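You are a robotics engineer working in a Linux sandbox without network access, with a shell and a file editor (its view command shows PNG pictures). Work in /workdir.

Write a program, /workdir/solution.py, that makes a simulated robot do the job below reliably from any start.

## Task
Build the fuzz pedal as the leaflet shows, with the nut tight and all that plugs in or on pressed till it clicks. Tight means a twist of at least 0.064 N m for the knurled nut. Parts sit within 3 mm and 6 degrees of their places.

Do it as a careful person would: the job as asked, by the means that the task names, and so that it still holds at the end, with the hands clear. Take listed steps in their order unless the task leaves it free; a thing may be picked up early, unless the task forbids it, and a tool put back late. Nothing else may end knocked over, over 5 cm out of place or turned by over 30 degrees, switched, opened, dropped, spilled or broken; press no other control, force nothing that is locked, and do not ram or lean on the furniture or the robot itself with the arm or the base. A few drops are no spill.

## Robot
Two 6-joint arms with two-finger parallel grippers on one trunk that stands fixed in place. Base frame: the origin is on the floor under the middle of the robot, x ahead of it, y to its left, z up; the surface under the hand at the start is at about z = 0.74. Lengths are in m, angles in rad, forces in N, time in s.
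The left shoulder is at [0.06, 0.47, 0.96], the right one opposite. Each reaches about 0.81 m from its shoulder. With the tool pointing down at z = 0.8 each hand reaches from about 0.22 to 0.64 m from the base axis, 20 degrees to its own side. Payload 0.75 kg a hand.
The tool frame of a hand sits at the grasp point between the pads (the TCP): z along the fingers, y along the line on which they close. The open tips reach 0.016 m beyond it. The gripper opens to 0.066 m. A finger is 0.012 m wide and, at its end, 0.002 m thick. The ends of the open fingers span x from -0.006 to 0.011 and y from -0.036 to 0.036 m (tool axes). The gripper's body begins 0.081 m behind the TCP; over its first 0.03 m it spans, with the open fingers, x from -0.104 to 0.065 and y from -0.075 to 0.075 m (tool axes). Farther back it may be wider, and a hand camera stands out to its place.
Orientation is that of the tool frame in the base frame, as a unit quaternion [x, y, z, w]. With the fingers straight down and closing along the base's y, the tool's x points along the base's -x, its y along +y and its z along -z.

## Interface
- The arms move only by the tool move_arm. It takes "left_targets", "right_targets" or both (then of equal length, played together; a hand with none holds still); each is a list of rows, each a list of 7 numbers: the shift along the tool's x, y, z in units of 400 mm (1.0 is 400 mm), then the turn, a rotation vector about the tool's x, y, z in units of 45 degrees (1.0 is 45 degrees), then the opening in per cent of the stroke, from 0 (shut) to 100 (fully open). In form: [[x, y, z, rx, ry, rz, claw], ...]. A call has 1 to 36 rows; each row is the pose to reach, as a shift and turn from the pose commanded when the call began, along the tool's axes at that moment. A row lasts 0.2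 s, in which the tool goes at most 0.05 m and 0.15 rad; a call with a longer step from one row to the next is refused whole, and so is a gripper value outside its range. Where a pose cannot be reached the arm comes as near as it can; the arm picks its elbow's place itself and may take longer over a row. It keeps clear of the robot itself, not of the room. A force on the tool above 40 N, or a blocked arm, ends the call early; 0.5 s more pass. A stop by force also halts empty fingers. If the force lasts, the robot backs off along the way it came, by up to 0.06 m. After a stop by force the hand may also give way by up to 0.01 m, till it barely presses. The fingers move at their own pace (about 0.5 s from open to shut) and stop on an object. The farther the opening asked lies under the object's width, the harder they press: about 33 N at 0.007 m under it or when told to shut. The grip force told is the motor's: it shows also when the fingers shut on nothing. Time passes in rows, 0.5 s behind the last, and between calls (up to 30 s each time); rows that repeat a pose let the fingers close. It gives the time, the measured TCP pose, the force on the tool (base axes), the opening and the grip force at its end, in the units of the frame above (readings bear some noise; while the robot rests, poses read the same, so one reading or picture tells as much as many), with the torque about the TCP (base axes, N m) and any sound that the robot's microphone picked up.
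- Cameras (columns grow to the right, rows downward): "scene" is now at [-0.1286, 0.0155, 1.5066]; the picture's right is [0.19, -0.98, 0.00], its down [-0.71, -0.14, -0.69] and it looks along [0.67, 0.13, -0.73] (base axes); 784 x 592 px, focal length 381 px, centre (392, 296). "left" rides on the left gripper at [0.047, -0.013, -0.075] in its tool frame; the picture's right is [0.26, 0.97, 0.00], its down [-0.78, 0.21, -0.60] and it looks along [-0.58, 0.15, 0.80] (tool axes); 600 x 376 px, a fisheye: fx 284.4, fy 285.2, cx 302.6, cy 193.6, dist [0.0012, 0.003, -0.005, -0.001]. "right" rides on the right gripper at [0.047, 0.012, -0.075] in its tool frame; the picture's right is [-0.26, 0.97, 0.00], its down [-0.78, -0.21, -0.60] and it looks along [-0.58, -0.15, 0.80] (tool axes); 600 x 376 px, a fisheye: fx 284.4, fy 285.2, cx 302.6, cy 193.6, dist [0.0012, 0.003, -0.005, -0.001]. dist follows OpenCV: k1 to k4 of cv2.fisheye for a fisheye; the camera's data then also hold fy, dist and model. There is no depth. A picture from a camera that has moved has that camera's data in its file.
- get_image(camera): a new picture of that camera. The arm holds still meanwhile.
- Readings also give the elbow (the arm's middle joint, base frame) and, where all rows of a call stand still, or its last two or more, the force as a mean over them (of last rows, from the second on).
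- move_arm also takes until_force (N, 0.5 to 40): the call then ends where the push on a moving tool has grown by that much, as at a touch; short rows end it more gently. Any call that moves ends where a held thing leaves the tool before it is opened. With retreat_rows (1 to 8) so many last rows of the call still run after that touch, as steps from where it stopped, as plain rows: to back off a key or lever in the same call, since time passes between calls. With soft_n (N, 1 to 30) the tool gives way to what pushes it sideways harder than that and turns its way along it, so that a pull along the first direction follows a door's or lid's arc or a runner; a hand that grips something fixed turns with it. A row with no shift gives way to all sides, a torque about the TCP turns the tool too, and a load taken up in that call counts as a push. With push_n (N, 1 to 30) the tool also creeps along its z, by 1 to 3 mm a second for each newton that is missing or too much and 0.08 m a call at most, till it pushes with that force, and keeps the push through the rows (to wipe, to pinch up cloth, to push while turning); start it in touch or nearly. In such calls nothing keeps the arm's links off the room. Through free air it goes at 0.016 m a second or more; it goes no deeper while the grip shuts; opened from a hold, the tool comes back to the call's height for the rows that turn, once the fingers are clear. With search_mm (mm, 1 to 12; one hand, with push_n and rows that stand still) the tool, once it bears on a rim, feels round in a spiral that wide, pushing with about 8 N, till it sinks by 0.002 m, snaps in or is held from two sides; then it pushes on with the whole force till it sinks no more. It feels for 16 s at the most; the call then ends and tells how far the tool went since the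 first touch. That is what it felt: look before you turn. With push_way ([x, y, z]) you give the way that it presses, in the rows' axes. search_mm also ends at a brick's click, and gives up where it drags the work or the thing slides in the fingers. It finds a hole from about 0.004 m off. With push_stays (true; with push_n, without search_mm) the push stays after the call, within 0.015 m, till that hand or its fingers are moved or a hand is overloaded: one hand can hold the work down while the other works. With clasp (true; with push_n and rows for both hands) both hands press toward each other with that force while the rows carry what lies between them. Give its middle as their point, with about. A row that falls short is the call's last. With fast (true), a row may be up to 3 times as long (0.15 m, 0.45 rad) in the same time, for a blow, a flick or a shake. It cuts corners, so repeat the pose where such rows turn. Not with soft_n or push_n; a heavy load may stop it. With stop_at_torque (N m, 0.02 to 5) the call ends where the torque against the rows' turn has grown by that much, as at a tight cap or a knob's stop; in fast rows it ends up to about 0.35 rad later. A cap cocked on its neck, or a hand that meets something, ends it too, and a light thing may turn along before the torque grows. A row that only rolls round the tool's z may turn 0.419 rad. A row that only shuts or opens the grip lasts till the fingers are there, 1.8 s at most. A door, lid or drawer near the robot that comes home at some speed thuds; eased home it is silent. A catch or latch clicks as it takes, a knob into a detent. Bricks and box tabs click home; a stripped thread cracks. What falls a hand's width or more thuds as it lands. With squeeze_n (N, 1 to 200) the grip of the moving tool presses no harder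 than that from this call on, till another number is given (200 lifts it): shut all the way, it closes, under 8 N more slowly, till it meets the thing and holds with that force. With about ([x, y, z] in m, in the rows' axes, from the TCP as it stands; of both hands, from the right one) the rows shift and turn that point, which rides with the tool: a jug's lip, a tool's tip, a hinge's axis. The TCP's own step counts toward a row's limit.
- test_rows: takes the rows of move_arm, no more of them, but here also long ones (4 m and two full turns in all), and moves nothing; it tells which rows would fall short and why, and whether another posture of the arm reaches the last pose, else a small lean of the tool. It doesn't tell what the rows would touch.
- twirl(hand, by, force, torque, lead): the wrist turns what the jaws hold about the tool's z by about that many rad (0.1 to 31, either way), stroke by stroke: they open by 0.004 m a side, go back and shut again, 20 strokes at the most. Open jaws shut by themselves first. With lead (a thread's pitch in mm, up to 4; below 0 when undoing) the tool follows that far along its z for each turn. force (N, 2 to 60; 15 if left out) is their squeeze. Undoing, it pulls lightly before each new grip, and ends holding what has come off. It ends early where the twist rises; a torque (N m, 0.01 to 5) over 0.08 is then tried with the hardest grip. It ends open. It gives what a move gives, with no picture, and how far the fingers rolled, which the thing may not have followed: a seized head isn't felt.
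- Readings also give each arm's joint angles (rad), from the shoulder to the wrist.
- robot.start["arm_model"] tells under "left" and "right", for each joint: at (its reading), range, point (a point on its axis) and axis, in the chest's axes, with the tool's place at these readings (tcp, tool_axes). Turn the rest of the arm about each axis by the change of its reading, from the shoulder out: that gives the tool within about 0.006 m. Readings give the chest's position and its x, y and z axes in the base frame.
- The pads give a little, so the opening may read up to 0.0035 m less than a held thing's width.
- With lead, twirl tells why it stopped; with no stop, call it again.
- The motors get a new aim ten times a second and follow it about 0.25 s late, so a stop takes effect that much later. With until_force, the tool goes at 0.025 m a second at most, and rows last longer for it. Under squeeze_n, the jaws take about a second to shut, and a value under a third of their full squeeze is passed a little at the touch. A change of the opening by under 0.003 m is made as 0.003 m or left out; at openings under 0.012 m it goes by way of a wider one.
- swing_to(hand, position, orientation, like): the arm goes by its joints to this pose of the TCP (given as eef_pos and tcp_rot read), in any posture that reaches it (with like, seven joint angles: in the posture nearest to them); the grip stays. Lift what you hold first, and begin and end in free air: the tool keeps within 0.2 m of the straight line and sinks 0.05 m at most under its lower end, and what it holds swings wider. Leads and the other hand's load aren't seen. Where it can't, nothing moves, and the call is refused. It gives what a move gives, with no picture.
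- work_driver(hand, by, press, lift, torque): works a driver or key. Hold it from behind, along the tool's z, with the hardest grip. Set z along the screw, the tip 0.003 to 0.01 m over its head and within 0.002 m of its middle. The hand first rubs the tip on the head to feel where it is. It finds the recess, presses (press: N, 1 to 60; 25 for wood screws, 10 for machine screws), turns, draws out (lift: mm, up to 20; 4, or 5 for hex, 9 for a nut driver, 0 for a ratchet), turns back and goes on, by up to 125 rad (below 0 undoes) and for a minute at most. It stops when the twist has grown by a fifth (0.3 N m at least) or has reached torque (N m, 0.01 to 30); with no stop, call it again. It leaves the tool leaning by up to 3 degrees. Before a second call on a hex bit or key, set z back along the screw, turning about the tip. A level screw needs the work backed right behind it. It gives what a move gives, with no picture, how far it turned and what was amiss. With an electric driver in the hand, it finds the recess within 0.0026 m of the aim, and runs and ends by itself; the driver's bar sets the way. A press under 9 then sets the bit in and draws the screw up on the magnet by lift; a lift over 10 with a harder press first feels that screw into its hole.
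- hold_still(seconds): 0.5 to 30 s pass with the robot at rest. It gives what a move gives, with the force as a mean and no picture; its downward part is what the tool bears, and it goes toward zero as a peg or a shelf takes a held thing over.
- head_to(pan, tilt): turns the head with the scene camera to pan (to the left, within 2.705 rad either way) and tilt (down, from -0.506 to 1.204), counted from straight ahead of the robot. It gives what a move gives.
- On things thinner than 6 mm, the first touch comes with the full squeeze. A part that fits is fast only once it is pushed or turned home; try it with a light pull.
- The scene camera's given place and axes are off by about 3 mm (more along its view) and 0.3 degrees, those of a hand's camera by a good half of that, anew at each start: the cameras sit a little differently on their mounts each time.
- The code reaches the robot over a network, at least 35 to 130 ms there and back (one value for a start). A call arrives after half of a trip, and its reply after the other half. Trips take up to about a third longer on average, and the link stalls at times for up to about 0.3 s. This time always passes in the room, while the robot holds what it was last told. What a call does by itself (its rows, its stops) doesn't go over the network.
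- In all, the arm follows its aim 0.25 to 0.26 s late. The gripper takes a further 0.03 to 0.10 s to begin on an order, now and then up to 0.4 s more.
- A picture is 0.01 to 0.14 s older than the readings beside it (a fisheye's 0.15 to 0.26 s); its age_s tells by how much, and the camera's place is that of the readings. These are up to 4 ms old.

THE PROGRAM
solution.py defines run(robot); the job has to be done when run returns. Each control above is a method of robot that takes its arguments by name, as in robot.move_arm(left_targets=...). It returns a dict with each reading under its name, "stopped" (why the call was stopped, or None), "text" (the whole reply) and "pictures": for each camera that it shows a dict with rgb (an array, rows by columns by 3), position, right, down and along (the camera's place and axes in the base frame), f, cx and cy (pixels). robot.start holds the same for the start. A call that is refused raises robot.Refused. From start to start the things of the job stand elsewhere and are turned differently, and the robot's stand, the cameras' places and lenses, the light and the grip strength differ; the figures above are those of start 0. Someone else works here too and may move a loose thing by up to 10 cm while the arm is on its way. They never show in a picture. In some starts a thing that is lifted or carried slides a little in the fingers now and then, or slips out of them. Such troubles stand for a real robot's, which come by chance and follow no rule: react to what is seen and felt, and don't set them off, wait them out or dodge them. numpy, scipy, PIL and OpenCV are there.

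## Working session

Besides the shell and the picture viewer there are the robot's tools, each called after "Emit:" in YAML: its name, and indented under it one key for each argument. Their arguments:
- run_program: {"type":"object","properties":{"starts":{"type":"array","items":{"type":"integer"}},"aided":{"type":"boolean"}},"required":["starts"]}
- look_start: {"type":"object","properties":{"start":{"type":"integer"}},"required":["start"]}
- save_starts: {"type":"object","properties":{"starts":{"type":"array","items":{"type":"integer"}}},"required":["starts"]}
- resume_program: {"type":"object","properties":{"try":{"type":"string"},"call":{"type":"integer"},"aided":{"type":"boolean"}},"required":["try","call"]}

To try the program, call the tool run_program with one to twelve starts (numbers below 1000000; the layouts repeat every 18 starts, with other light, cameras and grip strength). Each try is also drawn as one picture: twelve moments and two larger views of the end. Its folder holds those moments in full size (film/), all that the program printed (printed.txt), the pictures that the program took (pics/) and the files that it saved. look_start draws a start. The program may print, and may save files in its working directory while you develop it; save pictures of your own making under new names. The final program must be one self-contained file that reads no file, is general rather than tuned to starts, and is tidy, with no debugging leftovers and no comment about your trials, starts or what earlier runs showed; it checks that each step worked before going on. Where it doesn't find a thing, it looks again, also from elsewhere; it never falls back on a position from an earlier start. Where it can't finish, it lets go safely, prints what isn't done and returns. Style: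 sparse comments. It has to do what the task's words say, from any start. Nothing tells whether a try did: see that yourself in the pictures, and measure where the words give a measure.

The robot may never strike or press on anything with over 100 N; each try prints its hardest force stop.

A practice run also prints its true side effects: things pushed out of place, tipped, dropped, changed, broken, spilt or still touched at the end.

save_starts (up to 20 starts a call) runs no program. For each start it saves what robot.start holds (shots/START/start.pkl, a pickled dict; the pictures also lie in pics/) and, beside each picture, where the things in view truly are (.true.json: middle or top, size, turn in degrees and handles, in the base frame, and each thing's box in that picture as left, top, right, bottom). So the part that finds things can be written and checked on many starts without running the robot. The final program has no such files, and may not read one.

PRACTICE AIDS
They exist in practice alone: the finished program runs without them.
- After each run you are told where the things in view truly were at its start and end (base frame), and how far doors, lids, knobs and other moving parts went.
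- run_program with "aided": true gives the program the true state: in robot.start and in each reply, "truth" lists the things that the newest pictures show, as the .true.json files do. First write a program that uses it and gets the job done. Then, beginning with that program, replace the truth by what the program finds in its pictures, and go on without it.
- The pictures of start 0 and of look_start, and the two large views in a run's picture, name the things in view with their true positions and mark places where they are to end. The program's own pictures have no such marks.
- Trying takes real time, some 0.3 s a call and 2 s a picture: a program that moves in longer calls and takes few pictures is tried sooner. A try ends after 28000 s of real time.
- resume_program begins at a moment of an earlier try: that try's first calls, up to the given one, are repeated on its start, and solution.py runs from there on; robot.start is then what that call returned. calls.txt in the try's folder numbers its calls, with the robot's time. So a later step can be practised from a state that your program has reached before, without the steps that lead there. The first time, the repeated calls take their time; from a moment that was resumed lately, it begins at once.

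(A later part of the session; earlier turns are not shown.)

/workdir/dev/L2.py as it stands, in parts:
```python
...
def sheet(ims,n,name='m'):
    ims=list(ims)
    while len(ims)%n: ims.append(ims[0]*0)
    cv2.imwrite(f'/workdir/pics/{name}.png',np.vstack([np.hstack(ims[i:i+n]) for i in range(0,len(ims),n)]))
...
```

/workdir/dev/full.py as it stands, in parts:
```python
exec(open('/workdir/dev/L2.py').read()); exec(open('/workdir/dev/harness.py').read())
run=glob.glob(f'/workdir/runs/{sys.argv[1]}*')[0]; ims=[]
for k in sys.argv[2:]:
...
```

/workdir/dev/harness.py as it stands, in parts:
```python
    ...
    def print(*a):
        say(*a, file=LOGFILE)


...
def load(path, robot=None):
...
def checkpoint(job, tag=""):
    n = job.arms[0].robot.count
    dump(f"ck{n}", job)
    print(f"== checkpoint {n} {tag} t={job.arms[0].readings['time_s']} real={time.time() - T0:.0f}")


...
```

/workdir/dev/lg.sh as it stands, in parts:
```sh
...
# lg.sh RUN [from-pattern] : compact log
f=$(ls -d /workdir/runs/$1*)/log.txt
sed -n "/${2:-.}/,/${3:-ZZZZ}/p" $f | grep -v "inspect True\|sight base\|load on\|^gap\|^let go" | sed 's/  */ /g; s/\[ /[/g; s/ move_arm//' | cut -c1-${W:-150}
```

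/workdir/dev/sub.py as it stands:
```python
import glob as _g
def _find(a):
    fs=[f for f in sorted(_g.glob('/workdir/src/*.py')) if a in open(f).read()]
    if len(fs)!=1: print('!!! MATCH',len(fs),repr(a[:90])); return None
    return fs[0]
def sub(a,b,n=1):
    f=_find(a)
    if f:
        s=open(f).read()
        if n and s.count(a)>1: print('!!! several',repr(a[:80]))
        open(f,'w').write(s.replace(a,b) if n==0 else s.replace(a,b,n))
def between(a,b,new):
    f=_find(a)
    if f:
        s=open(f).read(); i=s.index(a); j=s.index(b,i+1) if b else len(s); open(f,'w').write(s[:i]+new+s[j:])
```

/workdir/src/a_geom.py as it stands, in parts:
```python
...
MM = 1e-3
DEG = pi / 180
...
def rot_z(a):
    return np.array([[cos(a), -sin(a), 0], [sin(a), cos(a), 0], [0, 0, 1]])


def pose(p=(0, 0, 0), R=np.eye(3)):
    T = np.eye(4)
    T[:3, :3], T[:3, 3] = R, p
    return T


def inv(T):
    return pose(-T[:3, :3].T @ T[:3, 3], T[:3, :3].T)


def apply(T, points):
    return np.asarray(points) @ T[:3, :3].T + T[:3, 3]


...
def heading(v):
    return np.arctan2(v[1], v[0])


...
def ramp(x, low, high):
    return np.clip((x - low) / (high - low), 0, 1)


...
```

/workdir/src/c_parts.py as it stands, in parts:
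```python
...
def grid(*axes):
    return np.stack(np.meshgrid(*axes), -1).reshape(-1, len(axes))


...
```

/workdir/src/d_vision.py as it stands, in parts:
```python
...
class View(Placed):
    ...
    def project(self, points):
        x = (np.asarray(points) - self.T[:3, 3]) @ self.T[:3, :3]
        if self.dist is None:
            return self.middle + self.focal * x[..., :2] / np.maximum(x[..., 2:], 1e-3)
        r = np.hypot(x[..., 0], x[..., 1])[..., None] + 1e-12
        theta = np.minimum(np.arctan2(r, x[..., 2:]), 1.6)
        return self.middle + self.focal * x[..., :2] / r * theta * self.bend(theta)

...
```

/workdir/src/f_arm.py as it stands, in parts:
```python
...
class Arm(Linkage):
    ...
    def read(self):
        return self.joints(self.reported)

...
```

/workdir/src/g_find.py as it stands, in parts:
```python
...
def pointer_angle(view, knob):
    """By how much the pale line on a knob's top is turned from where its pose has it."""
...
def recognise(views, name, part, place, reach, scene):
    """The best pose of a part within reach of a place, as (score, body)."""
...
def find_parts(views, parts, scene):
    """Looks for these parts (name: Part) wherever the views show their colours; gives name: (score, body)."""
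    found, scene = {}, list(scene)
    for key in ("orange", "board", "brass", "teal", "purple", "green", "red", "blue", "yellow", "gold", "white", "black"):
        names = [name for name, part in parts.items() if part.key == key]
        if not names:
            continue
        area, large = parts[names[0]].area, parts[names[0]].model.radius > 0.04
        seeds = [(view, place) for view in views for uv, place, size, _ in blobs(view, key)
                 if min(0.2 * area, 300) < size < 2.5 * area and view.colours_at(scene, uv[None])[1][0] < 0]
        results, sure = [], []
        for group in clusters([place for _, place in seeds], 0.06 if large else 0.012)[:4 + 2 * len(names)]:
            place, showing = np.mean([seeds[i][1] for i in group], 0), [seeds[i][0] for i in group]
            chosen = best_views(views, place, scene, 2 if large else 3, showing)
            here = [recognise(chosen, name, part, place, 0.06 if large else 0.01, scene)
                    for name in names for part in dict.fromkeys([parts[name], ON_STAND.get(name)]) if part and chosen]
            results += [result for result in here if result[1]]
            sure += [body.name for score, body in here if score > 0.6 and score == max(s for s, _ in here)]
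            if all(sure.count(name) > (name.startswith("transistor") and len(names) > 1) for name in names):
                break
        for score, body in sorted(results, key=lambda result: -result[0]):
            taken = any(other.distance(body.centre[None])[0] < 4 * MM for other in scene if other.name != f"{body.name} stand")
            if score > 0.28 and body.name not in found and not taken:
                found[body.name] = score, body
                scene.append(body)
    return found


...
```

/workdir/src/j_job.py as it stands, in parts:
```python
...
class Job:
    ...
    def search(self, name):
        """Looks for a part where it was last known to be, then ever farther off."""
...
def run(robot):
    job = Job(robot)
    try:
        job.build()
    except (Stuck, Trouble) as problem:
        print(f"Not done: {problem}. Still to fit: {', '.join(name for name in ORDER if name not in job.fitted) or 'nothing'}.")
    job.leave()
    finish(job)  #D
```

```bash
cd /workdir && cat > dev/sm.py <<'E'
import sys,glob,re
# sm.py RUN : one line per part
for d in sorted(glob.glob(f'/workdir/runs/{sys.argv[1]}*'),key=lambda s:int(s.split('start')[-1])):
    L=open(d+'/log.txt').read().split('\n'); out=[]; cur='pre'; ev=[]
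    def flush():
        global ev
        s=''.join(ev); ev=[]
        s=s.replace('TEs','',1) if s.startswith('TEs') else s
        if s.strip(): out.append(f'{cur}:{s.strip()}')
    for l in L:
        if l.startswith('====='): flush(); cur=l[6:].replace('transistor ','tr').replace('yellow ','y').replace('blue ','b').replace('red ','r').replace('black ','b').replace('white ','w')
        elif l.startswith('take'): ev.append('T')
        elif l.startswith('put'): ev.append('p')
        elif l.startswith('ABOVE'): ev.append('E')
        elif l.startswith('PUSH'): ev.append('!')
        elif 'heard' in l: ev.append(''.join({'snap':'s','pop':'P'}.get(w,f'<{w}>') for w in re.findall(r'\w+',l.split('heard:')[1].split('|')[0])))
        elif l.startswith('Trouble'): ev.append(' ['+l.split(': ',1)[1][:50].replace('the ','')+'] ')
        elif l.startswith('Not done'): ev.append(' ['+l[:70]+'] ')
        elif ' search ' in l and ev[-1:]!=['?']: ev.append('?')
        elif 'leant' in l: ev.append('<leant>')
        elif ' check ' in l:
            sc=float(re.search(r'score (\S+)',l).group(1))
            if sc<0.3: ev.append(f'(chk {sc})')
        elif l.startswith('NUT'): turns=l.split()[1]
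        elif 'twists' in l: tw=re.findall(r'-?[\d.]+',l.split(']')[0])
        elif l.startswith('== check') and ' nut t=' in l: ev.append(f' {turns} '+','.join(tw[-5:]))
    flush(); print(d.split('/')[-1],' | '.join(out))
E
python3 dev/sm.py 048
```

```text
048_start0 pre:Tp | battery:TpTEs | tr1:TpTpTEEE!!!!!!!!!!!!!!!!s | tr2:TpTEs | bjack:TpTEs | wjack:TEEEEs | bpot:TpTEs | ypot:TpTpTEs | rpot:TpT [stopped in row 24 (left hand): held thing left] ?TpTEs | switch:TpTpTEs | cover:TEE | washer:T [washer has slid in fingers] pTE | nut:TEP!s! 5.99 0.09,0.18,0.13,0.15,0.19 | bknob:TEEs | yknob:TpTEs | rknob:TpTEs
048_start1 pre:? | board:TEEEEEs | tr1:TpTEs | tr2:TpTpTEs | wjack:TpTEs | bpot:TpTpTEs | ypot:TpTpTEs | rpot:TpTEs | switch:TpTEs | cover:TE | washer:TE | nut:TEP!s! 6.0 0.12,0.16,0.17,0.14 | cap:TEPss | bknob:TEEEEEEEE [blue knob does not go in] pTEsPs | rknob:TEEE!s!
048_start2 pre:Tp | board:TEEEEs | tr1:TpTEs | tr2:TpTpTEs | bpot:TpTEs | ypot:TpTEs | rpot:TpTEs | switch:TpTpTEs | cover:TE | washer:TE | nut:TEPsPsPsP!s! 6.0 0.11,0.18,0.19,0.18 | cap:TpTEs | yknob:TpTEs
048_start3 pre:Tp | board:TEEEEEEs | tr1:TpTEs | tr2:TpTEs | bpot:TpTEs | ypot:TpTp [yellow pot is not where it was] ?TEs | rpot:TpTEs | switch:TpTpTpTpTEs | cover:TEE | washer:TEE | nut:TEPsPsPsPs! 6.0 0.15,0.18,0.16,0.13 | bknob:TEEEs | yknob:TEEEEs
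```

```bash
cd /workdir && export OMP_NUM_THREADS=1 && cat > dev/q2.py <<'E'
exec(open('/workdir/dev/L2.py').read()); exec(open('/workdir/dev/harness.py').read())
ims=[]
for r,k in [(0,212),(0,213),(0,215),(0,219),(2,200),(2,201),(2,204),(2,206)]:
    tag,view,bodies,scene,sc=load(f'/workdir/runs/048_start{r}/note{k}.pkl'); knob=bodies[0]
    P=grid(np.arange(-9,9.1,.1),np.arange(-9,9.1,.1),[16])*MM; n=181
    uv=np.float32(view.project(apply(knob.T,P))).reshape(n,n,2)
    im=cv2.remap(view.raw,uv,None,cv2.INTER_LINEAR)[::-1,:,::-1].copy()
    look=cv2.remap(view.look,uv,None,cv2.INTER_LINEAR)[::-1]; v=np.hypot(look[...,0],look[...,1]); 
    w=np.uint8(255*ramp(-v/np.median(v[40:140,40:140]),-.7,-.3)); w=np.dstack([w]*3); cv2.circle(w,(90,90),70,(0,0,255))
    ims.append(cv2.resize(np.vstack([np.uint8(np.clip(im*1.8,0,255)),w]),None,fx=1,fy=1))
sheet(ims,8)
E
python3 dev/q2.py; sed -n '/===== transistor 1/,/===== transistor 2/p' runs/048_start0/log.txt | grep -v "inspect True\|^gap" | tail -58 | cut -c1-110
```

```text
   slid? 0.27 0.44 [-1.23  0.12 -1.31 -0.39 -5.1  10.02]
  note 37 sight base score 0.60 d [-0.03 -0.08  0.39] [-0.08  0.23  0.06]
      load on pedal [-0.83  0.26 12.33  0.31 -0.35 -0.03]
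ABOVE [-0.02  0.25  5.61]
ENTER -1.0 [0.06 0.14 1.72] [-2.6  2.5  6.5]
PRESS 8 [-0.14  0.14  1.52] [0.5 0.5 9.9]
PRESS 14 [-0.34 -0.26  1.12] [ 0.7 -2.  18.9]
PRESS 20 [-0.36 -0.3   1.01] [ 0.9 -2.7 24.1]
PRESS 26 [-0.36 -0.3   1.01] [ 0.5 -1.5 28.7]
  note 39 sight base score 0.59 d [-0.38  0.77 -0.31] [ 0.36 -0.19 -0.16]
      load on pedal [-0.7   1.37 19.66 -0.01  0.41 -0.04]
   slid? 0.32 0.46 [-0.93  0.33 -0.7  -0.54 -0.68  7.6 ]
  note 41 sight base score 0.59 d [ 0.1  -0.42  0.37] [-0.17  0.25  0.01]
      load on pedal [ 0.76  0.4  12.21  0.13 -0.26 -0.06]
AGAIN [ 0.72 -2.55  6.98]
  note 43 sight base score 0.59 d [ 0.34  0.12 -0.16] [-0.1  -0.34  0.05]
      load on pedal [ 0.45 -0.41 19.64 -0.07  0.28 -0.04]
  note 45 sight base score 0.61 d [-0.06 -0.26  0.31] [ 0.03  0.22 -0.12]
      load on pedal [-0.43 -0.86 11.69  0.1  -0.21  0.07]
AGAIN [1.45 0.43 6.29]
   slid? 0.33 0.47 [-0.9   0.22 -1.21 -0.22 -2.72  6.03]
  note 47 sight base score 0.59 d [-0.04  0.08 -0.28] [-0.02 -0.21  0.07]
      load on pedal [-0.15 -0.84 20.27 -0.19  0.44  0.17]
   slid? 0.3 0.46 [-1.09  0.33 -0.89 -0.26 -1.9   8.96]
  note 49 sight base score 0.60 d [-0.2   0.12  0.01] [0.11 0.24 0.01]
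      load on pedal [-1.32  0.48 11.85 -0.03 -0.16  0.06]
ABOVE [0.34 1.09 4.99]
ENTER -1.0 [ 0.27 -0.22  1.69] [-1.5  2.2  6.7]
PRESS 8 [ 0.05 -0.42  1.49] [ 0.4 -0.8 10.1]
PRESS 14 [ 0.05 -0.52  1.29] [ 0.2  0.8 18.6]
PRESS 20 [ 0.05 -0.52  1.29] [-0.3  1.8 23.2]
PRESS 26 [ 0.02 -0.53  1.18] [ 3.2 -2.  29.2]
let go 0.0189 0.1
  note 50 sight base score 0.61 d [ 0.23  0.04 -0.33] [ 0.1  -0.36 -0.26]
  note 51 check transistor 1 score 0.39 d [ 0.21 -0.32  0.83] [ 0.   -0.03 -0.49]
  note 52 sight base score 0.58 d [0.33 0.79 0.01] [-0.34  0.01 -0.25]
PUSH transistor 1 8 [-0.3   0.78  2.92] [-0.7  1.6 11.9]
PUSH transistor 1 14 [-0.18  0.74  2.82] [-0.6  0.6 21.1]
PUSH transistor 1 20 [-0.15  0.72  2.73] [ 1.1 -1.3 26.6]
PUSH transistor 1 24 [-0.15  0.71  2.63] [ 2.4 -2.8 29.6]
  note 53 sight base score 0.52 d [-0.51  0.67 -0.04] [ 0.33 -0.27  0.12]
PUSH battery 8 [ 0.77 -1.    0.9 ] [ 0.2 -1.1 13.7]
PUSH battery 14 [ 0.75 -0.98  0.88] [-1.4  2.8 16.7]
PUSH battery 20 [ 0.79 -1.09  0.8 ] [-1.   1.1 23.2]
PUSH battery 24 [ 0.79 -1.09  0.7 ] [ 0.8 -0.7 28.6]
  note 54 sight base score 0.55 d [ 0.67 -0.93 -0.39] [0.16 0.58 0.15]
PUSH board 8 [0.03 0.27 0.11] [ 1.1 -0.1 13.9]
PUSH board 14 [0.13 0.17 0.11] [-0.9 -0.5 17.9]
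PUSH board 20 [0.13 0.17 0.01] [ 0.9 -0.2 22.7]
PUSH board 24 [0.13 0.17 0.01] [-1.5  1.6 25.9]
  note 55 sight base score 0.56 d [-0.11  0.21  0.06] [-0.52 -0.17 -0.21]
PUSH transistor 1 8 [-0.13  0.56  1.63] [-0.2  0.2 13.2]
PUSH transistor 1 14 [0.03 2.05 0.92] [-1.6  2.4 18.1]
PUSH transistor 1 20 [0.04 1.88 0.73] [ 1.8 -3.4 24.6]
PUSH transistor 1 24 [0.18 1.6  0.65] [ 1.1 -3.1 27.8]
   [286 move_arm] heard: snap
== checkpoint 287 transistor 1 t=462.1 real=303
===== transistor 2
```

View /workdir/pics/m.png

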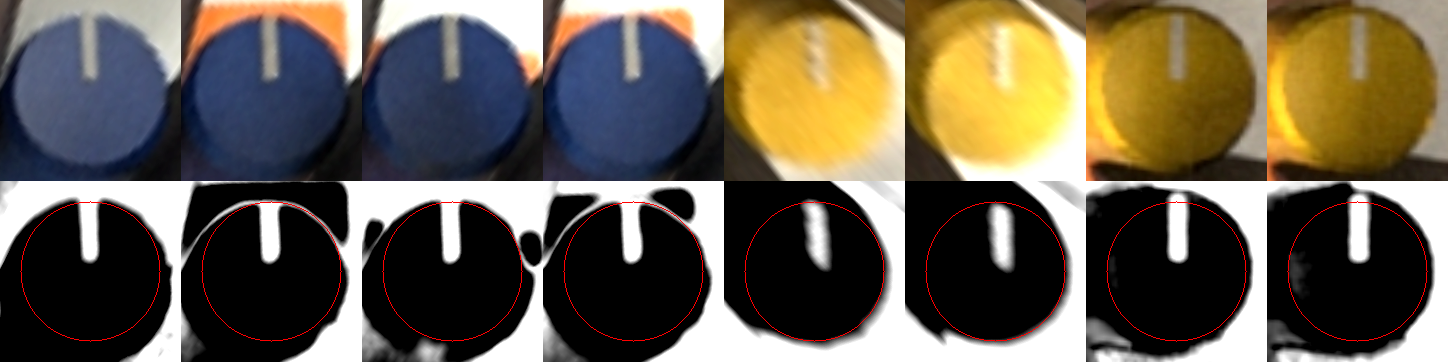

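```bash
cd /workdir && export OMP_NUM_THREADS=1 && cat > dev/p1.py <<'E'
exec(open('/workdir/dev/sub.py').read())
between('    points = grid(np.arange(-7, 7.1','def recognise(views','''    along, across = np.arange(2, 6.3, 0.25), np.arange(-2, 2.1, 0.2)

    def paleness(angle):
        points = grid(across, along, [16]) @ rot_z(angle).T * MM
        look = cv2.remap(view.look, np.float32(view.project(apply(knob.T, points))[None]), None, cv2.INTER_LINEAR)[0]
        vivid = np.hypot(look[:, 0], look[:, 1]).reshape(len(along), -1)
        return ramp(-vivid / np.percentile(vivid, 75), -0.8, -0.3) + 1e-9

    angle = max(np.arange(-pi, pi, 6 * DEG), key=lambda angle: paleness(angle)[:, np.abs(across) < 0.7].sum())
    weights = paleness(angle)
    return angle - np.clip(np.polyfit(along, weights @ across / weights.sum(1), 1)[0], -0.2, 0.2)


''')
E
python3 dev/p1.py; cat > dev/q2.py <<'E'
exec(open('/workdir/dev/L2.py').read()); exec(open('/workdir/dev/harness.py').read())
for r,ks in [(0,range(211,223)),(2,range(202,210))]:
  for k in ks:
    tag,view,bodies,scene,sc=load(f'/workdir/runs/048_start{r}/note{k}.pkl'); knob=bodies[0]
    if 'knob' in knob.name:
        T=knob.T@pose(R=rot_z(pointer_angle(view,knob))); tool=view.T@inv(view.arm.mount)
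        print(k,tag,round(heading((inv(tool)@T)[:,1])/DEG,1),end=' | ')
  print()
E
python3 dev/q2.py; sed -n '/===== transistor 1/,/===== transistor 2/p' runs/048_start0/log.txt | grep "locate\|^take\|^gap\|inspect" | head -14 | cut -c1-130;  sed -n '/===== board/,/===== transistor 1/p' runs/048_start3/log.txt | grep -v "sight base\|AGAIN" | cut -c1-110 | head -60
```

```text
211 locate 163.4 | 212 inspect True 159.8 | 213 inspect True 159.9 | 215 inspect True 159.8 | 217 inspect True 158.3 | 219 inspect True 158.5 | 222 check 159.3 | 
202 locate 86.7 | 203 inspect True 101.4 | 204 inspect True 102.4 | 206 inspect True 102.9 | 209 check 110.5 | 
  note 22 locate transistor 1 score 0.65 d [-0.76 -1.02 -0.05] [-0.22  0.24  1.13]
take left transistor 1 miss [0.78 1.04 1.01] tilt 21
gap 0.0087 0.01 33.0 miss [0.77 0.85 1.1 ]
  note 23 inspect True transistor 1 score 0.61 d [-0.36  0.05  0.  ] [-0.01  0.02 -0.05]
  note 24 inspect True transistor 1 score 0.63 d [-0.4   0.24 -0.  ] [-0.01 -0.02 -0.08]
  note 25 locate transistor 1 score 0.67 d [ 0.28  1.89 -0.07] [-0.1   0.33  0.23]
take left transistor 1 miss [-1.43 -0.3  -0.17] tilt 21
gap 0.009 0.01 33.5 miss [-1.62 -0.2  -0.17]
  note 26 inspect True transistor 1 score 0.50 d [-0.48 -0.24  0.02] [-0.01  0.23  0.98]
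  note 27 inspect True transistor 1 score 0.36 d [-0.67 -0.1   0.01] [-0.01  0.02  1.01]
  note 28 locate transistor 1 score 0.66 d [-2.02  0.97 -0.06] [ 0.35 -0.3   2.29]
take left transistor 1 miss [ 1.65 -0.07  0.42] tilt 0
gap 0.0077 0.0088 33.1 miss [ 2.48 -0.61 -0.77]
  note 29 inspect True transistor 1 score 0.41 d [ 0.27 -0.18  0.01] [-0.1  -0.04  0.16]
===== board
  note 11 locate board score 0.64 d [1.11 1.43 0.59] [-0.27  0.01  0.26]
take left board miss [ 0.45 -0.16  0.42] tilt 21
gap 0.0512 0.052000000000000005 33.0 miss [0.16 1.4  0.52]
  note 12 inspect True board score 0.69 d [-0.66  0.13  0.1 ] [-0.12 -0.18  0.09]
  note 13 inspect True board score 0.66 d [-0.45  0.14  0.12] [-0.2  -0.09  0.13]
      load on pedal [ 0.67 -2.76 24.77  0.22  0.29 -0.34]
  note 15 inspect True board score 0.64 d [-0.42  0.15  0.02] [-0.19  0.01  0.12]
      load on pedal [ 1.13  0.25 14.79 -0.16  0.24 -0.16]
ABOVE [ 0.03 -0.05  7.73]
ENTER 2.5 [ 0.09 -0.38  7.25] [-1.4  6.6 13.9]
  note 17 inspect True board score 0.65 d [-0.45  0.14  0.07] [-0.14 -0.04  0.11]
      load on pedal [ 0.03 -0.01 21.46 -0.02  0.38 -0.6 ]
  note 19 inspect True board score 0.65 d [-0.43  0.14  0.03] [-0.09 -0.06  0.09]
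      load on pedal [-0.47 -0.79 14.33 -0.09 -0.48  0.3 ]
ABOVE [-0.3  -0.17  8.24]
ENTER 2.5 [-0.11 -0.11  7.64] [-6.3  9.3 10.9]
  note 21 inspect True board score 0.65 d [-0.42  0.14  0.05] [-0.1  -0.09  0.12]
      load on pedal [ 1.29 -0.45 22.69  0.2   0.05 -0.5 ]
  note 23 inspect True board score 0.64 d [-0.43  0.12  0.07] [-0.14 -0.05  0.1 ]
      load on pedal [-0.3   0.43 15.01 -0.01 -0.44  1.13]
ABOVE [0.57 0.52 7.81]
ENTER 2.5 [ 0.87 -0.1   7.65] [-3.2  7.2 13.1]
  note 25 inspect True board score 0.65 d [-0.44  0.14  0.05] [-0.13 -0.14  0.08]
      load on pedal [ 0.22  0.   22.31  0.52  0.74 -1.15]
  note 27 inspect True board score 0.63 d [-0.44  0.13  0.03] [-0.16 -0.11  0.1 ]
      load on pedal [ 0.08 -1.17 13.81 -0.61 -0.55  1.  ]
ABOVE [-0.28 -1.33  7.98]
ENTER 2.5 [ 0.2  -2.58  7.24] [-2.3  1.7 11.3]
  note 29 inspect True board score 0.65 d [-0.43  0.13  0.05] [-0.21 -0.11  0.11]
      load on pedal [ 1.37  0.42 21.42  0.32  0.15 -0.79]
  note 31 inspect True board score 0.65 d [-0.42  0.13  0.04] [-0.04 -0.18  0.06]
      load on pedal [-0.07  0.01 15.59 -0.16 -0.31  0.09]
  note 33 inspect True board score 0.64 d [-0.42  0.14  0.01] [-0.08 -0.14  0.08]
      load on pedal [-0.2   0.13 20.64 -0.04  0.36 -0.33]
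  note 35 inspect True board score 0.66 d [-0.43  0.15  0.04] [-0.1  -0.19  0.07]
      load on pedal [-0.83  0.51 14.13  0.07  0.05  0.26]
ABOVE [-0.56 -0.19  8.03]
ENTER 2.5 [-0.17 -0.76  7.68] [-5.3 10.2  9.2]
  note 37 inspect True board score 0.63 d [-0.43  0.15  0.04] [-0.15 -0.19  0.09]
      load on pedal [ 0.71  0.28 22.3   0.31  0.24 -0.81]
  note 39 inspect True board score 0.65 d [-0.43  0.14  0.03] [-0.14 -0.16  0.08]
      load on pedal [-1.24 -0.74 15.1  -0.33 -0.31  1.12]
ABOVE [-0.67  0.73  6.79]
ENTER 2.5 [0.08 0.54 3.15] [ 0.6 -1.6  2.3]
ENTER -1.0 [0.38 0.1  2.99] [-2.9  5.5 12. ]
   [168 move_arm] heard: snap
PRESS 8 [-0.8   0.58  2.08] [-0.7 -1.1 13.1]
let go 0.062 0.0
  note 42 check board score 0.66 d [-1.35  1.77  2.85] [-0.38  0.59 -0.48]
== checkpoint 174 board t=283.9 real=227
===== transistor 1
```

```bash
cd /workdir && wc src/*.py && cat src/a_geom.py src/b_model.py src/c_parts.py
```

```text
    91    278   1981 src/a_geom.py
   152    929   7031 src/b_model.py
   148   1202   8775 src/c_parts.py
   198   1411  11132 src/d_vision.py
    97    576   4522 src/e_fit.py
   227   1260  10558 src/f_arm.py
   299   1988  16014 src/g_find.py
   111    593   5334 src/h_plan.py
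   254   1847  14439 src/i_moves.py
   461   2436  22295 src/j_job.py
  2038  12520 102081 total
"""Builds the fuzz pedal with two arms, steering by models of the parts fitted to the camera pictures."""
import copy
import itertools
import re
from contextlib import contextmanager
from functools import cached_property
from math import atan2, cos, hypot, pi, sin

import cv2
import numpy as np
from scipy import ndimage
from scipy.spatial import ConvexHull
from scipy.spatial.transform import Rotation

MM = 1e-3
DEG = pi / 180
TABLE = 0.74
UP = np.array([0.0, 0.0, 1.0])
HANDS = ("left", "right")


# ---------------------------------------------------------------- geometry

def unit(v):
    v = np.asarray(v, float)
    return v / (np.linalg.norm(v, axis=-1, keepdims=True) + 1e-12)


def rot(v):
    return cv2.Rodrigues(np.array(v, float))[0]


def rotvec(R):
    return Rotation.from_matrix(R).as_rotvec()


def rot_x(a):
    return np.array([[1, 0, 0], [0, cos(a), -sin(a)], [0, sin(a), cos(a)]])


def rot_y(a):
    return np.array([[cos(a), 0, sin(a)], [0, 1, 0], [-sin(a), 0, cos(a)]])


def rot_z(a):
    return np.array([[cos(a), -sin(a), 0], [sin(a), cos(a), 0], [0, 0, 1]])


def pose(p=(0, 0, 0), R=np.eye(3)):
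    T = np.eye(4)
    T[:3, :3], T[:3, 3] = R, p
    return T


def inv(T):
    return pose(-T[:3, :3].T @ T[:3, 3], T[:3, :3].T)


def apply(T, points):
    return np.asarray(points) @ T[:3, :3].T + T[:3, 3]


def nudge(T, d):
    """T shifted by d[:3] and turned by d[3:] about its own origin, in the parent's axes."""
    return pose(T[:3, 3] + d[:3], rot(d[3:]) @ T[:3, :3])


def offset(T, ref):
    """The nudge that takes ref to T."""
    return np.r_[T[:3, 3] - ref[:3, 3], rotvec(T[:3, :3] @ ref[:3, :3].T)]


def raised(T, dz):
    return nudge(T, np.array([0, 0, dz, 0, 0, 0]))


def heading(v):
    return np.arctan2(v[1], v[0])


def wrap(a):
    return (a + pi) % (2 * pi) - pi


def ramp(x, low, high):
    return np.clip((x - low) / (high - low), 0, 1)


def angle_between(a, b):
    return np.arccos(np.clip(unit(a) @ unit(b), -1, 1))


# ---------------------------------------------------------------- solid models (mm)

PALETTE = {
    "table": (130, 130, 130), "finger": (28, 26, 24), "black": (38, 38, 40), "white": (200, 197, 188),
    "steel": (140, 138, 136), "plate": (120, 118, 116), "hole": (60, 60, 60), "red": (160, 42, 36),
    "yellow": (180, 140, 35), "blue": (47, 73, 155), "purple": (95, 55, 135), "green": (35, 140, 60),
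    "board": (45, 100, 58), "gold": (165, 125, 55), "brass": (160, 115, 35), "orange": (205, 100, 40),
    "teal": (32, 85, 122), "cream": (175, 165, 140), "wood": (165, 125, 80), "gap": (110, 110, 110)}
COLOURS = list(PALETTE)


class Prism:
    """A convex solid between two polygons; trust weighs its outline in fits."""

    def __init__(self, low, high, colour, trust=1.0, creases=False, rounding=0.0):
        n = len(low)
        self.colour, self.trust, self.creases, self.rounding = colour, trust, creases, rounding * MM
        self.points = np.vstack([low, high]) * MM
        faces = [[i, (i + 1) % n, (i + 1) % n + n, i + n] for i in range(n)] + [range(n), range(n, 2 * n)]
        self.centre = self.points.mean(0)
        self.radius = np.linalg.norm(self.points - self.centre, axis=1).max()
        planes = []
        for face in faces:
            ring = self.points[list(face)]
            middle = ring.mean(0)
            normal = unit(np.cross(ring - middle, np.roll(ring, -1, 0) - middle).sum(0) / MM ** 2)
            normal *= np.sign(normal @ (middle - self.centre))
            planes.append([*normal, normal @ middle])
        self.planes = np.array(planes)
        self.edges = np.array([e for i in range(n) for e in (
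            (i, (i + 1) % n, i, n), (i + n, (i + 1) % n + n, i, n + 1), (i, i + n, i, (i - 1) % n))])

    def moved(self, T):
        low, high = np.split(apply(T, self.points) / MM, 2)
        return Prism(low, high, self.colour, self.trust, self.creases, self.rounding / MM)


def box(x, y, z0, z1, wx, wy, colour, **kw):
    ring = np.array([[-1, -1], [1, -1], [1, 1], [-1, 1]]) * [wx / 2, wy / 2] + [x, y]
    return Prism(np.c_[ring, [z0] * 4], np.c_[ring, [z1] * 4], colour, **kw)


def disc(x, y, z0, z1, width, colour, top=None, sides=20, turn=np.eye(3), **kw):
    a = np.arange(sides) * 2 * pi / sides
    ring = np.c_[np.cos(a), np.sin(a)] / (1 + np.cos(pi / sides))
    return Prism(np.c_[ring * width + [x, y], [z0] * sides] @ turn.T,
                 np.c_[ring * (top or width) + [x, y], [z1] * sides] @ turn.T, colour, **kw)


def frame(x, y, z0, z1, wx, wy, wall, rim, colour):
    """Four walls that narrow on the inside from wall to rim."""
    def side(k, width, z):
        a, b = (wy / 2, wx / 2) if k % 2 else (wx / 2, wy / 2)
        return np.array([[a, -b, z], [a, b, z], [a - width, b - width, z], [a - width, width - b, z]]) @ rot_z(k * pi / 2).T + [x, y, 0]

    return [Prism(side(k, wall, z0), side(k, rim, z1), colour) for k in range(4)]


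class Model:
    """A set of prisms, packed for ray casting and for sampling its edges."""

    def __init__(self, prisms):
        self.prisms = prisms
        first = np.cumsum([0] + [len(p.points) for p in prisms])
        self.points = np.vstack([p.points for p in prisms])
        self.edges = np.vstack([p.edges[:, :2] + k for p, k in zip(prisms, first)])
        self.normals = np.vstack([p.planes[p.edges[:, 2:], :3] for p in prisms])
        self.owner = np.concatenate([[i] * len(p.edges) for i, p in enumerate(prisms)])
        most = max(len(p.planes) for p in prisms)
        self.planes = np.array([np.resize(p.planes, (most, 4)) for p in prisms])
        self.centres = np.array([p.centre for p in prisms])
        self.radii = np.array([p.radius for p in prisms])
        self.colours = np.array([COLOURS.index(p.colour) for p in prisms])
        self.trust = np.array([p.trust for p in prisms])
        self.creases = np.array([p.creases for p in prisms])
        self.rounding = np.array([p.rounding for p in prisms])
        self.low, self.high = self.points.min(0), self.points.max(0)
        self.centre = (self.low + self.high) / 2
        self.radius = np.linalg.norm(self.points - self.centre, axis=1).max()

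    @cached_property
    def lattice(self):
        """Points that fill the model's bounding box."""
        axes = [np.linspace(a, b, int((b - a) / 0.012) + 2) for a, b in zip(self.low, self.high)]
        return np.stack(np.meshgrid(*axes), -1).reshape(-1, 3)

    def cast(self, origin, rays):
        """Depth and prism index (-1: none) of each ray's first hit."""
        depth, index = np.full(len(rays), np.inf), np.full(len(rays), -1)
        to = self.centres - origin
        ray, k = np.nonzero((to ** 2).sum(1) - np.maximum(rays @ to.T, 0) ** 2 < self.radii ** 2)
        if len(ray):
            gap = (self.planes[..., 3] - self.planes[..., :3] @ origin)[k]
            slope = np.einsum("nkj,nj->nk", self.planes[k, :, :3], rays[ray])
            t = gap / np.where(slope == 0, 1e-12, slope)
            enter, leave = np.where(slope < 0, t, 0).max(1), np.where(slope >= 0, t, np.inf).min(1)
            hit = np.nonzero(enter < leave)[0]
            hit = hit[np.argsort(-enter[hit])]
            depth[ray[hit]], index[ray[hit]] = enter[hit], k[hit]
        return depth, index

    def distance(self, points):
        """How far each point lies outside the model; never more than it truly does."""
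        return (np.einsum("kfj,nj->nkf", self.planes[..., :3], points) - self.planes[..., 3]).max(2).min(1)


class Placed:
    def shift(self, step):
        self.T = nudge(self.T, step)


class Body(Placed):
    """A model at a pose."""

    def __init__(self, name, model, T):
        self.name, self.model, self.T, self.traced = name, model, T, None

    @property
    def centre(self):
        return apply(self.T, self.model.centre)

    def at(self, T):
        return Body(self.name, self.model, T)

    @property
    def points(self):
        return apply(self.T, self.model.points)

    def gap_to(self, points):
        """How far points lie beside what it covers of the table."""
        if self.traced is not self.T:
            self.traced, self.sides = self.T, ConvexHull(self.points[:, :2]).equations
        return (points[..., :2] @ self.sides[:, :2].T + self.sides[:, 2]).max(-1)

    def distance(self, points):
        return self.model.distance(apply(inv(self.T), points))


def cast(bodies, origin, rays):
    """Depth, body index and prism index of each ray's first hit."""
    depth, which, prism = np.full(len(rays), np.inf), np.full(len(rays), -1), np.full(len(rays), -1)
    for i, body in enumerate(bodies):
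        to = body.centre - origin
        near = np.nonzero(to @ to - np.maximum(rays @ to, 0) ** 2 < body.model.radius ** 2)[0]
        if len(near):
            d, k = body.model.cast(apply(inv(body.T), origin), rays[near] @ body.T[:3, :3])
            nearer = d < depth[near]
            near = near[nearer]
            depth[near], which[near], prism[near] = d[nearer], i, k[nearer]
    return depth, which, prism



# ---------------------------------------------------------------- the kit (mm; +y is the pedal's knob end)

SOLID = dict(creases=True, rounding=0.4)
BOARD_Y, BOARD_Z, COVER_Z = 15.5, 14.0, 5.0
SOCKETS = {"red pot": (-13.5, 38.5, 20.8, 20.8), "yellow pot": (13.5, 38.5, 20.8, 20.8),
           "blue pot": (0, 14.5, 20.8, 20.8), "white jack": (-14.5, -9.5, 22.8, 19.8),
           "black jack": (14.5, -9.5, 22.8, 19.8), "switch": (0, -37.5, 21.8, 21.8),
           "transistor 1": (-18.5, -37.5, 14.8, 14.8), "transistor 2": (18.5, -37.5, 14.8, 14.8)}
UPRIGHT, UPSIDE_DOWN = np.eye(3), rot_x(pi)


class Hold:
    """Where fingers may pinch a part: along one of its axes or any way round (None), tips by depths under centre."""

    def __init__(self, centre, axis, width, depths, merit=0.0):
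        self.centre, self.axis, self.width = np.array(centre) * MM, axis, width * MM
        self.depths, self.merit = np.array(depths) * MM, merit


class Part:
    """A kind of part: its model, its holds, its place on the base, and the ways it can lie on the table.

    area is that of its key colour in mm2; turns counts its equivalent turns about its axis (0: round);
    it is let go drop mm over its place, and meets what takes it entry mm over that.
    """

    def __init__(self, prisms, key, area, holds, place=(0, 0, 0), entry=0.0, yaw=0.0, turns=1, rests=(UPRIGHT,),
                 drop=0.0, clicks=True):
        self.model, self.key, self.area, self.holds, self.turns, self.rests = Model(prisms), key, area, holds, turns, rests
        self.place, self.entry, self.drop, self.clicks = pose(np.array(place) * MM, rot_z(yaw)), entry * MM, drop * MM, clicks


def base_prisms():
    posts = [(s * 20, y) for s in (-1, 1) for y in (61.1, 30, -30.2)] + [(0, 6), (0, -22)]
    return ([box(0, 0, 0, 4.7, 60, 146, "plate", trust=0), box(0, 0, 4.7, COVER_Z, 60, 146, "steel", trust=0.4),
             box(0, 0, COVER_Z, 8, 53.8, 140.2, "plate", trust=0.3)] +
            frame(0, -54.8, 8, 12.4, 52.6, 30.5, 1.8, 1.5, "black") +
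            [disc(y, -x, 8, BOARD_Z, 7.2, "brass", sides=6, turn=rot_z(pi / 2)) for x, y in posts] +
            [disc(s * 20, 30, BOARD_Z, 19.6, 3.9, "brass", top=3.4, sides=8) for s in (-1, 1)] +
            [box(25.1, -54.8 + s * 6.4, 8, 20, 0.8, 5.8, "brass", trust=0.5) for s in (-1, 1)])


def board_prisms():
    colours = {"switch": "purple", "transistor": "gold"}
    prisms = [box(0, 0, 0, 2, 52, 105, "board")]
    for name, (x, y, wx, wy) in SOCKETS.items():
        prisms += frame(x, y, 2, 5.8, wx, wy, 2.25, 1.5, colours.get(name.split()[0], name.split()[0]))
    return prisms + [disc(s * 20, 14.5, 2, 2.05, 4.8, "hole", sides=10, trust=0.5) for s in (-1, 1)]


def cover_prisms():
    holes = [(-13.5, 54, 8), (13.5, 54, 8), (0, 30, 8), (0, -22, 12.5)]
    return [box(0, 0, 0, 30, 60, 146, "orange", **SOLID)] + [disc(x, y, 30, 30.05, w, "hole") for x, y, w in holes]


def make_kit():
    def socket(name, z=BOARD_Z + 2):
        return SOCKETS[name][0], SOCKETS[name][1] + BOARD_Y, z

    def ring(z0, z1, width, colour, **kw):
        return [disc(0, 0, z0, z1, width, colour, **kw), disc(0, 0, z1, z1 + 0.05, 12.5, "gap")]

    def square(z, width, depths):
        return [Hold((0, 0, z), axis, width, depths) for axis in (0, 1)]

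    def lengthwise(length, depth):
        return [Hold((0, 0, length / 2), 2, length, [depth, depth - 2.5], -1)]

    on_side, on_face = rot_y(pi / 2), (rot_x(pi / 2), rot_x(-pi / 2))
    kit = {
        "base": Part(base_prisms(), "brass", 40,
                     [Hold((0, -3, 3.5), 0, 60, [2.5]), Hold((0, -8, 11), 1, 35.8, [2], -0.3)]),
        "battery": Part([box(-4.85, 0, 0, 17, 35.3, 26, "teal", **SOLID), box(17.65, 0, 0, 17, 9.7, 26, "cream", **SOLID)] +
                        [box(24, s * 6.4, 5.5, 11.5, 3, 6, "steel", trust=0) for s in (-1, 1)], "teal", 900,
                        [Hold((0, 0, 11), 1, 26, [5.5, 3]), Hold((1.5, 0, 8.5), 0, 48, [3], -1)],
                        (-1.5, -54.8, 8), 4.4, rests=(UPRIGHT, *on_face)),
        "board": Part(board_prisms(), "board", 3000,
                      [Hold((0, 0, 1), 0, 52, [3.5]), Hold((0, 14.5, 4.5), 1, 20.8, [2], -1)], (0, BOARD_Y, BOARD_Z), 6),
        "switch": Part([box(0, 0, 0, 15, 17, 17, "purple", **SOLID), disc(0, 0, 15, 28.5, 11.6, "steel", trust=0.3),
                        disc(0, 0, 28.5, 34.5, 7, "steel", trust=0, sides=8), disc(0, 0, 34.5, 41, 9.4, "steel", trust=0.3)],
                       "purple", 380, square(8.5, 17, [5.5, 3.5, 1.5]) + lengthwise(41, 4), socket("switch"), 3.8, turns=4,
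                       rests=(rot_y(98 * DEG), UPRIGHT)),
        "cover": Part(cover_prisms(), "orange", 9000, [Hold((0, y, 22), 0, 60, [8], -abs(y) / 40) for y in (0, -20, 20)],
                      (0, 0, COVER_Z), 26, clicks=False),
        "washer": Part(ring(0, 1.6, 22, "white"), "white", 240, [Hold((0, 0, 0.8), None, 22, [2])],
                       socket("switch", COVER_Z + 30), 20, turns=0, drop=2.5, clicks=False),
        "nut": Part(ring(0, 8, 20.6, "black"), "black", 280, [Hold((0, 0, 4.5), None, 20.6, [3])],
                    socket("switch", COVER_Z + 33), 9.5, turns=0, rests=(UPRIGHT, on_side), drop=9.5, clicks=False),
        "cap": Part([disc(0, 0, 0, 10.6, 21, "green"), disc(0, 0, 10.6, 12.1, 21, "green", top=18.8, creases=True)],
                    "green", 380, [Hold((0, 0, 7), None, 21, [4])], socket("switch", 51), 6, turns=0, rests=(UPRIGHT, on_side))}
    for name in ("transistor 1", "transistor 2"):
        kit[name] = Part([box(0, 0, 0, 5.6, 10, 10, "gold", **SOLID), disc(0, 0, 5.6, 14, 8.8, "brass", sides=16, rounding=0.6)],
                         "gold", 150, square(5.5, 10, [4, 3]) + square(8.5, 8.8, [2]) + lengthwise(14, 3), socket(name), 3.8,
                         turns=4, rests=(rot_y(93 * DEG), UPRIGHT, UPSIDE_DOWN))
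    for colour, yaw in (("white", pi), ("black", 0)):
        kit[f"{colour} jack"] = Part(
            [box(0, 0, 0, 15, 18, 15, colour, **SOLID), disc(-7.5, 0, 9, 12.2, 7.6, "steel", turn=on_side, sides=10, trust=0.3)],
            colour, 320, [Hold((0, 0, 8), 1, 15, [5, 3, 1]), Hold((1.6, 0, 8), 0, 21.2, [5], -1)], socket(f"{colour} jack"), 3.8, yaw,
            rests=(UPRIGHT, rot_y(-pi / 2)))
    for colour in ("blue", "yellow", "red"):
        kit[f"{colour} pot"] = Part(
            [box(0, 0, 0, 14, 16, 16, colour, **SOLID), disc(0, 0, 14, 20, 7.2, "steel", sides=12, trust=0.3),
             disc(0, 0, 20, 34, 6.2, "steel", sides=12, trust=0.3)],
            colour, 340, square(8, 16, [5, 3, 1]) + lengthwise(34, 5), socket(f"{colour} pot"), 3.8, turns=4,
            rests=(on_side, UPRIGHT))
        kit[f"{colour} knob"] = Part(
            [disc(0, 0, 0, 15.2, 18.6, colour, top=16.9), disc(0, 0, 15.2, 16, 16.9, colour, top=15.4)],
            colour, 340, [Hold((0, 0, 9), None, 18.2, [7, 5, 3])], socket(f"{colour} pot", 37), 13, rests=(UPRIGHT, rot_y(93 * DEG)))
    return kit


KIT = make_kit()
STANDS = {"washer": Model([box(0, 0, -13, -10, 36, 36, "wood", trust=0.5), box(0, 0, -10, 0, 8, 28, "wood", creases=True)]),
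          "board": Model([box(0, 0, -13, -10, 66, 119, "wood", trust=0.3), box(0, 0, -10, 0, 36, 111, "gap", trust=0)])}
ON_STAND = {name: Part(KIT[name].model.prisms + stand.prisms, KIT[name].key, KIT[name].area, [], turns=KIT[name].turns or 2)
            for name, stand in STANDS.items()}


def grid(*axes):
    return np.stack(np.meshgrid(*axes), -1).reshape(-1, len(axes))


# What tells a part's turn where its outline does not: points on it, how they stand out, and the turns to try.
MARKS = {"knob": (grid([0], np.linspace(2.5, 6.5, 9), [16]) * MM, lambda look: -np.hypot(look[:, 0], look[:, 1]), 120),
         "jack": (grid([11.5], np.linspace(-5, 5, 15), [11]) * MM, lambda look: np.abs(np.diff(look[:, 2])), 2),
         "washer": (np.vstack([grid([-4, 4], np.linspace(-13, 13, 14), [-2, -5, -8]),
                               grid([-3, 0, 3], [-14, 14], [-2, -5, -8])]) * MM, lambda look: -look[:, 2], 4)}


def finger_model(s):
    def section(x0, x1, y0, y1, z):
        return np.array([[x0, s * y0, z], [x1, s * y0, z], [x1, s * y1, z], [x0, s * y1, z]])

    a = np.arange(12) * pi / 6
    knuckle = np.c_[19.5 + 10 * np.cos(a), 0 * a, -53 + 10 * np.sin(a)]
    return Model([Prism(section(-1.7, 8.2, -0.1, 1.45, 16.6), section(-23, 20.2, 5.8, 28, -43.5), "finger"),
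                  Prism(knuckle + [0, s * 6, 0], knuckle + [0, s * 25, 0], "finger", trust=0),
                  box(3, s * 17, -90, -43, 46, 22, "finger", trust=0)])


FINGERS = {s: finger_model(s) for s in (-1, 1)}
FINGERTIP = np.array([3.25, 0, 16.6]) * MM


def fingers(gap):
    return [Body(f"finger {s}", model, pose([0, s * gap / 2, 0])) for s, model in FINGERS.items()]
```

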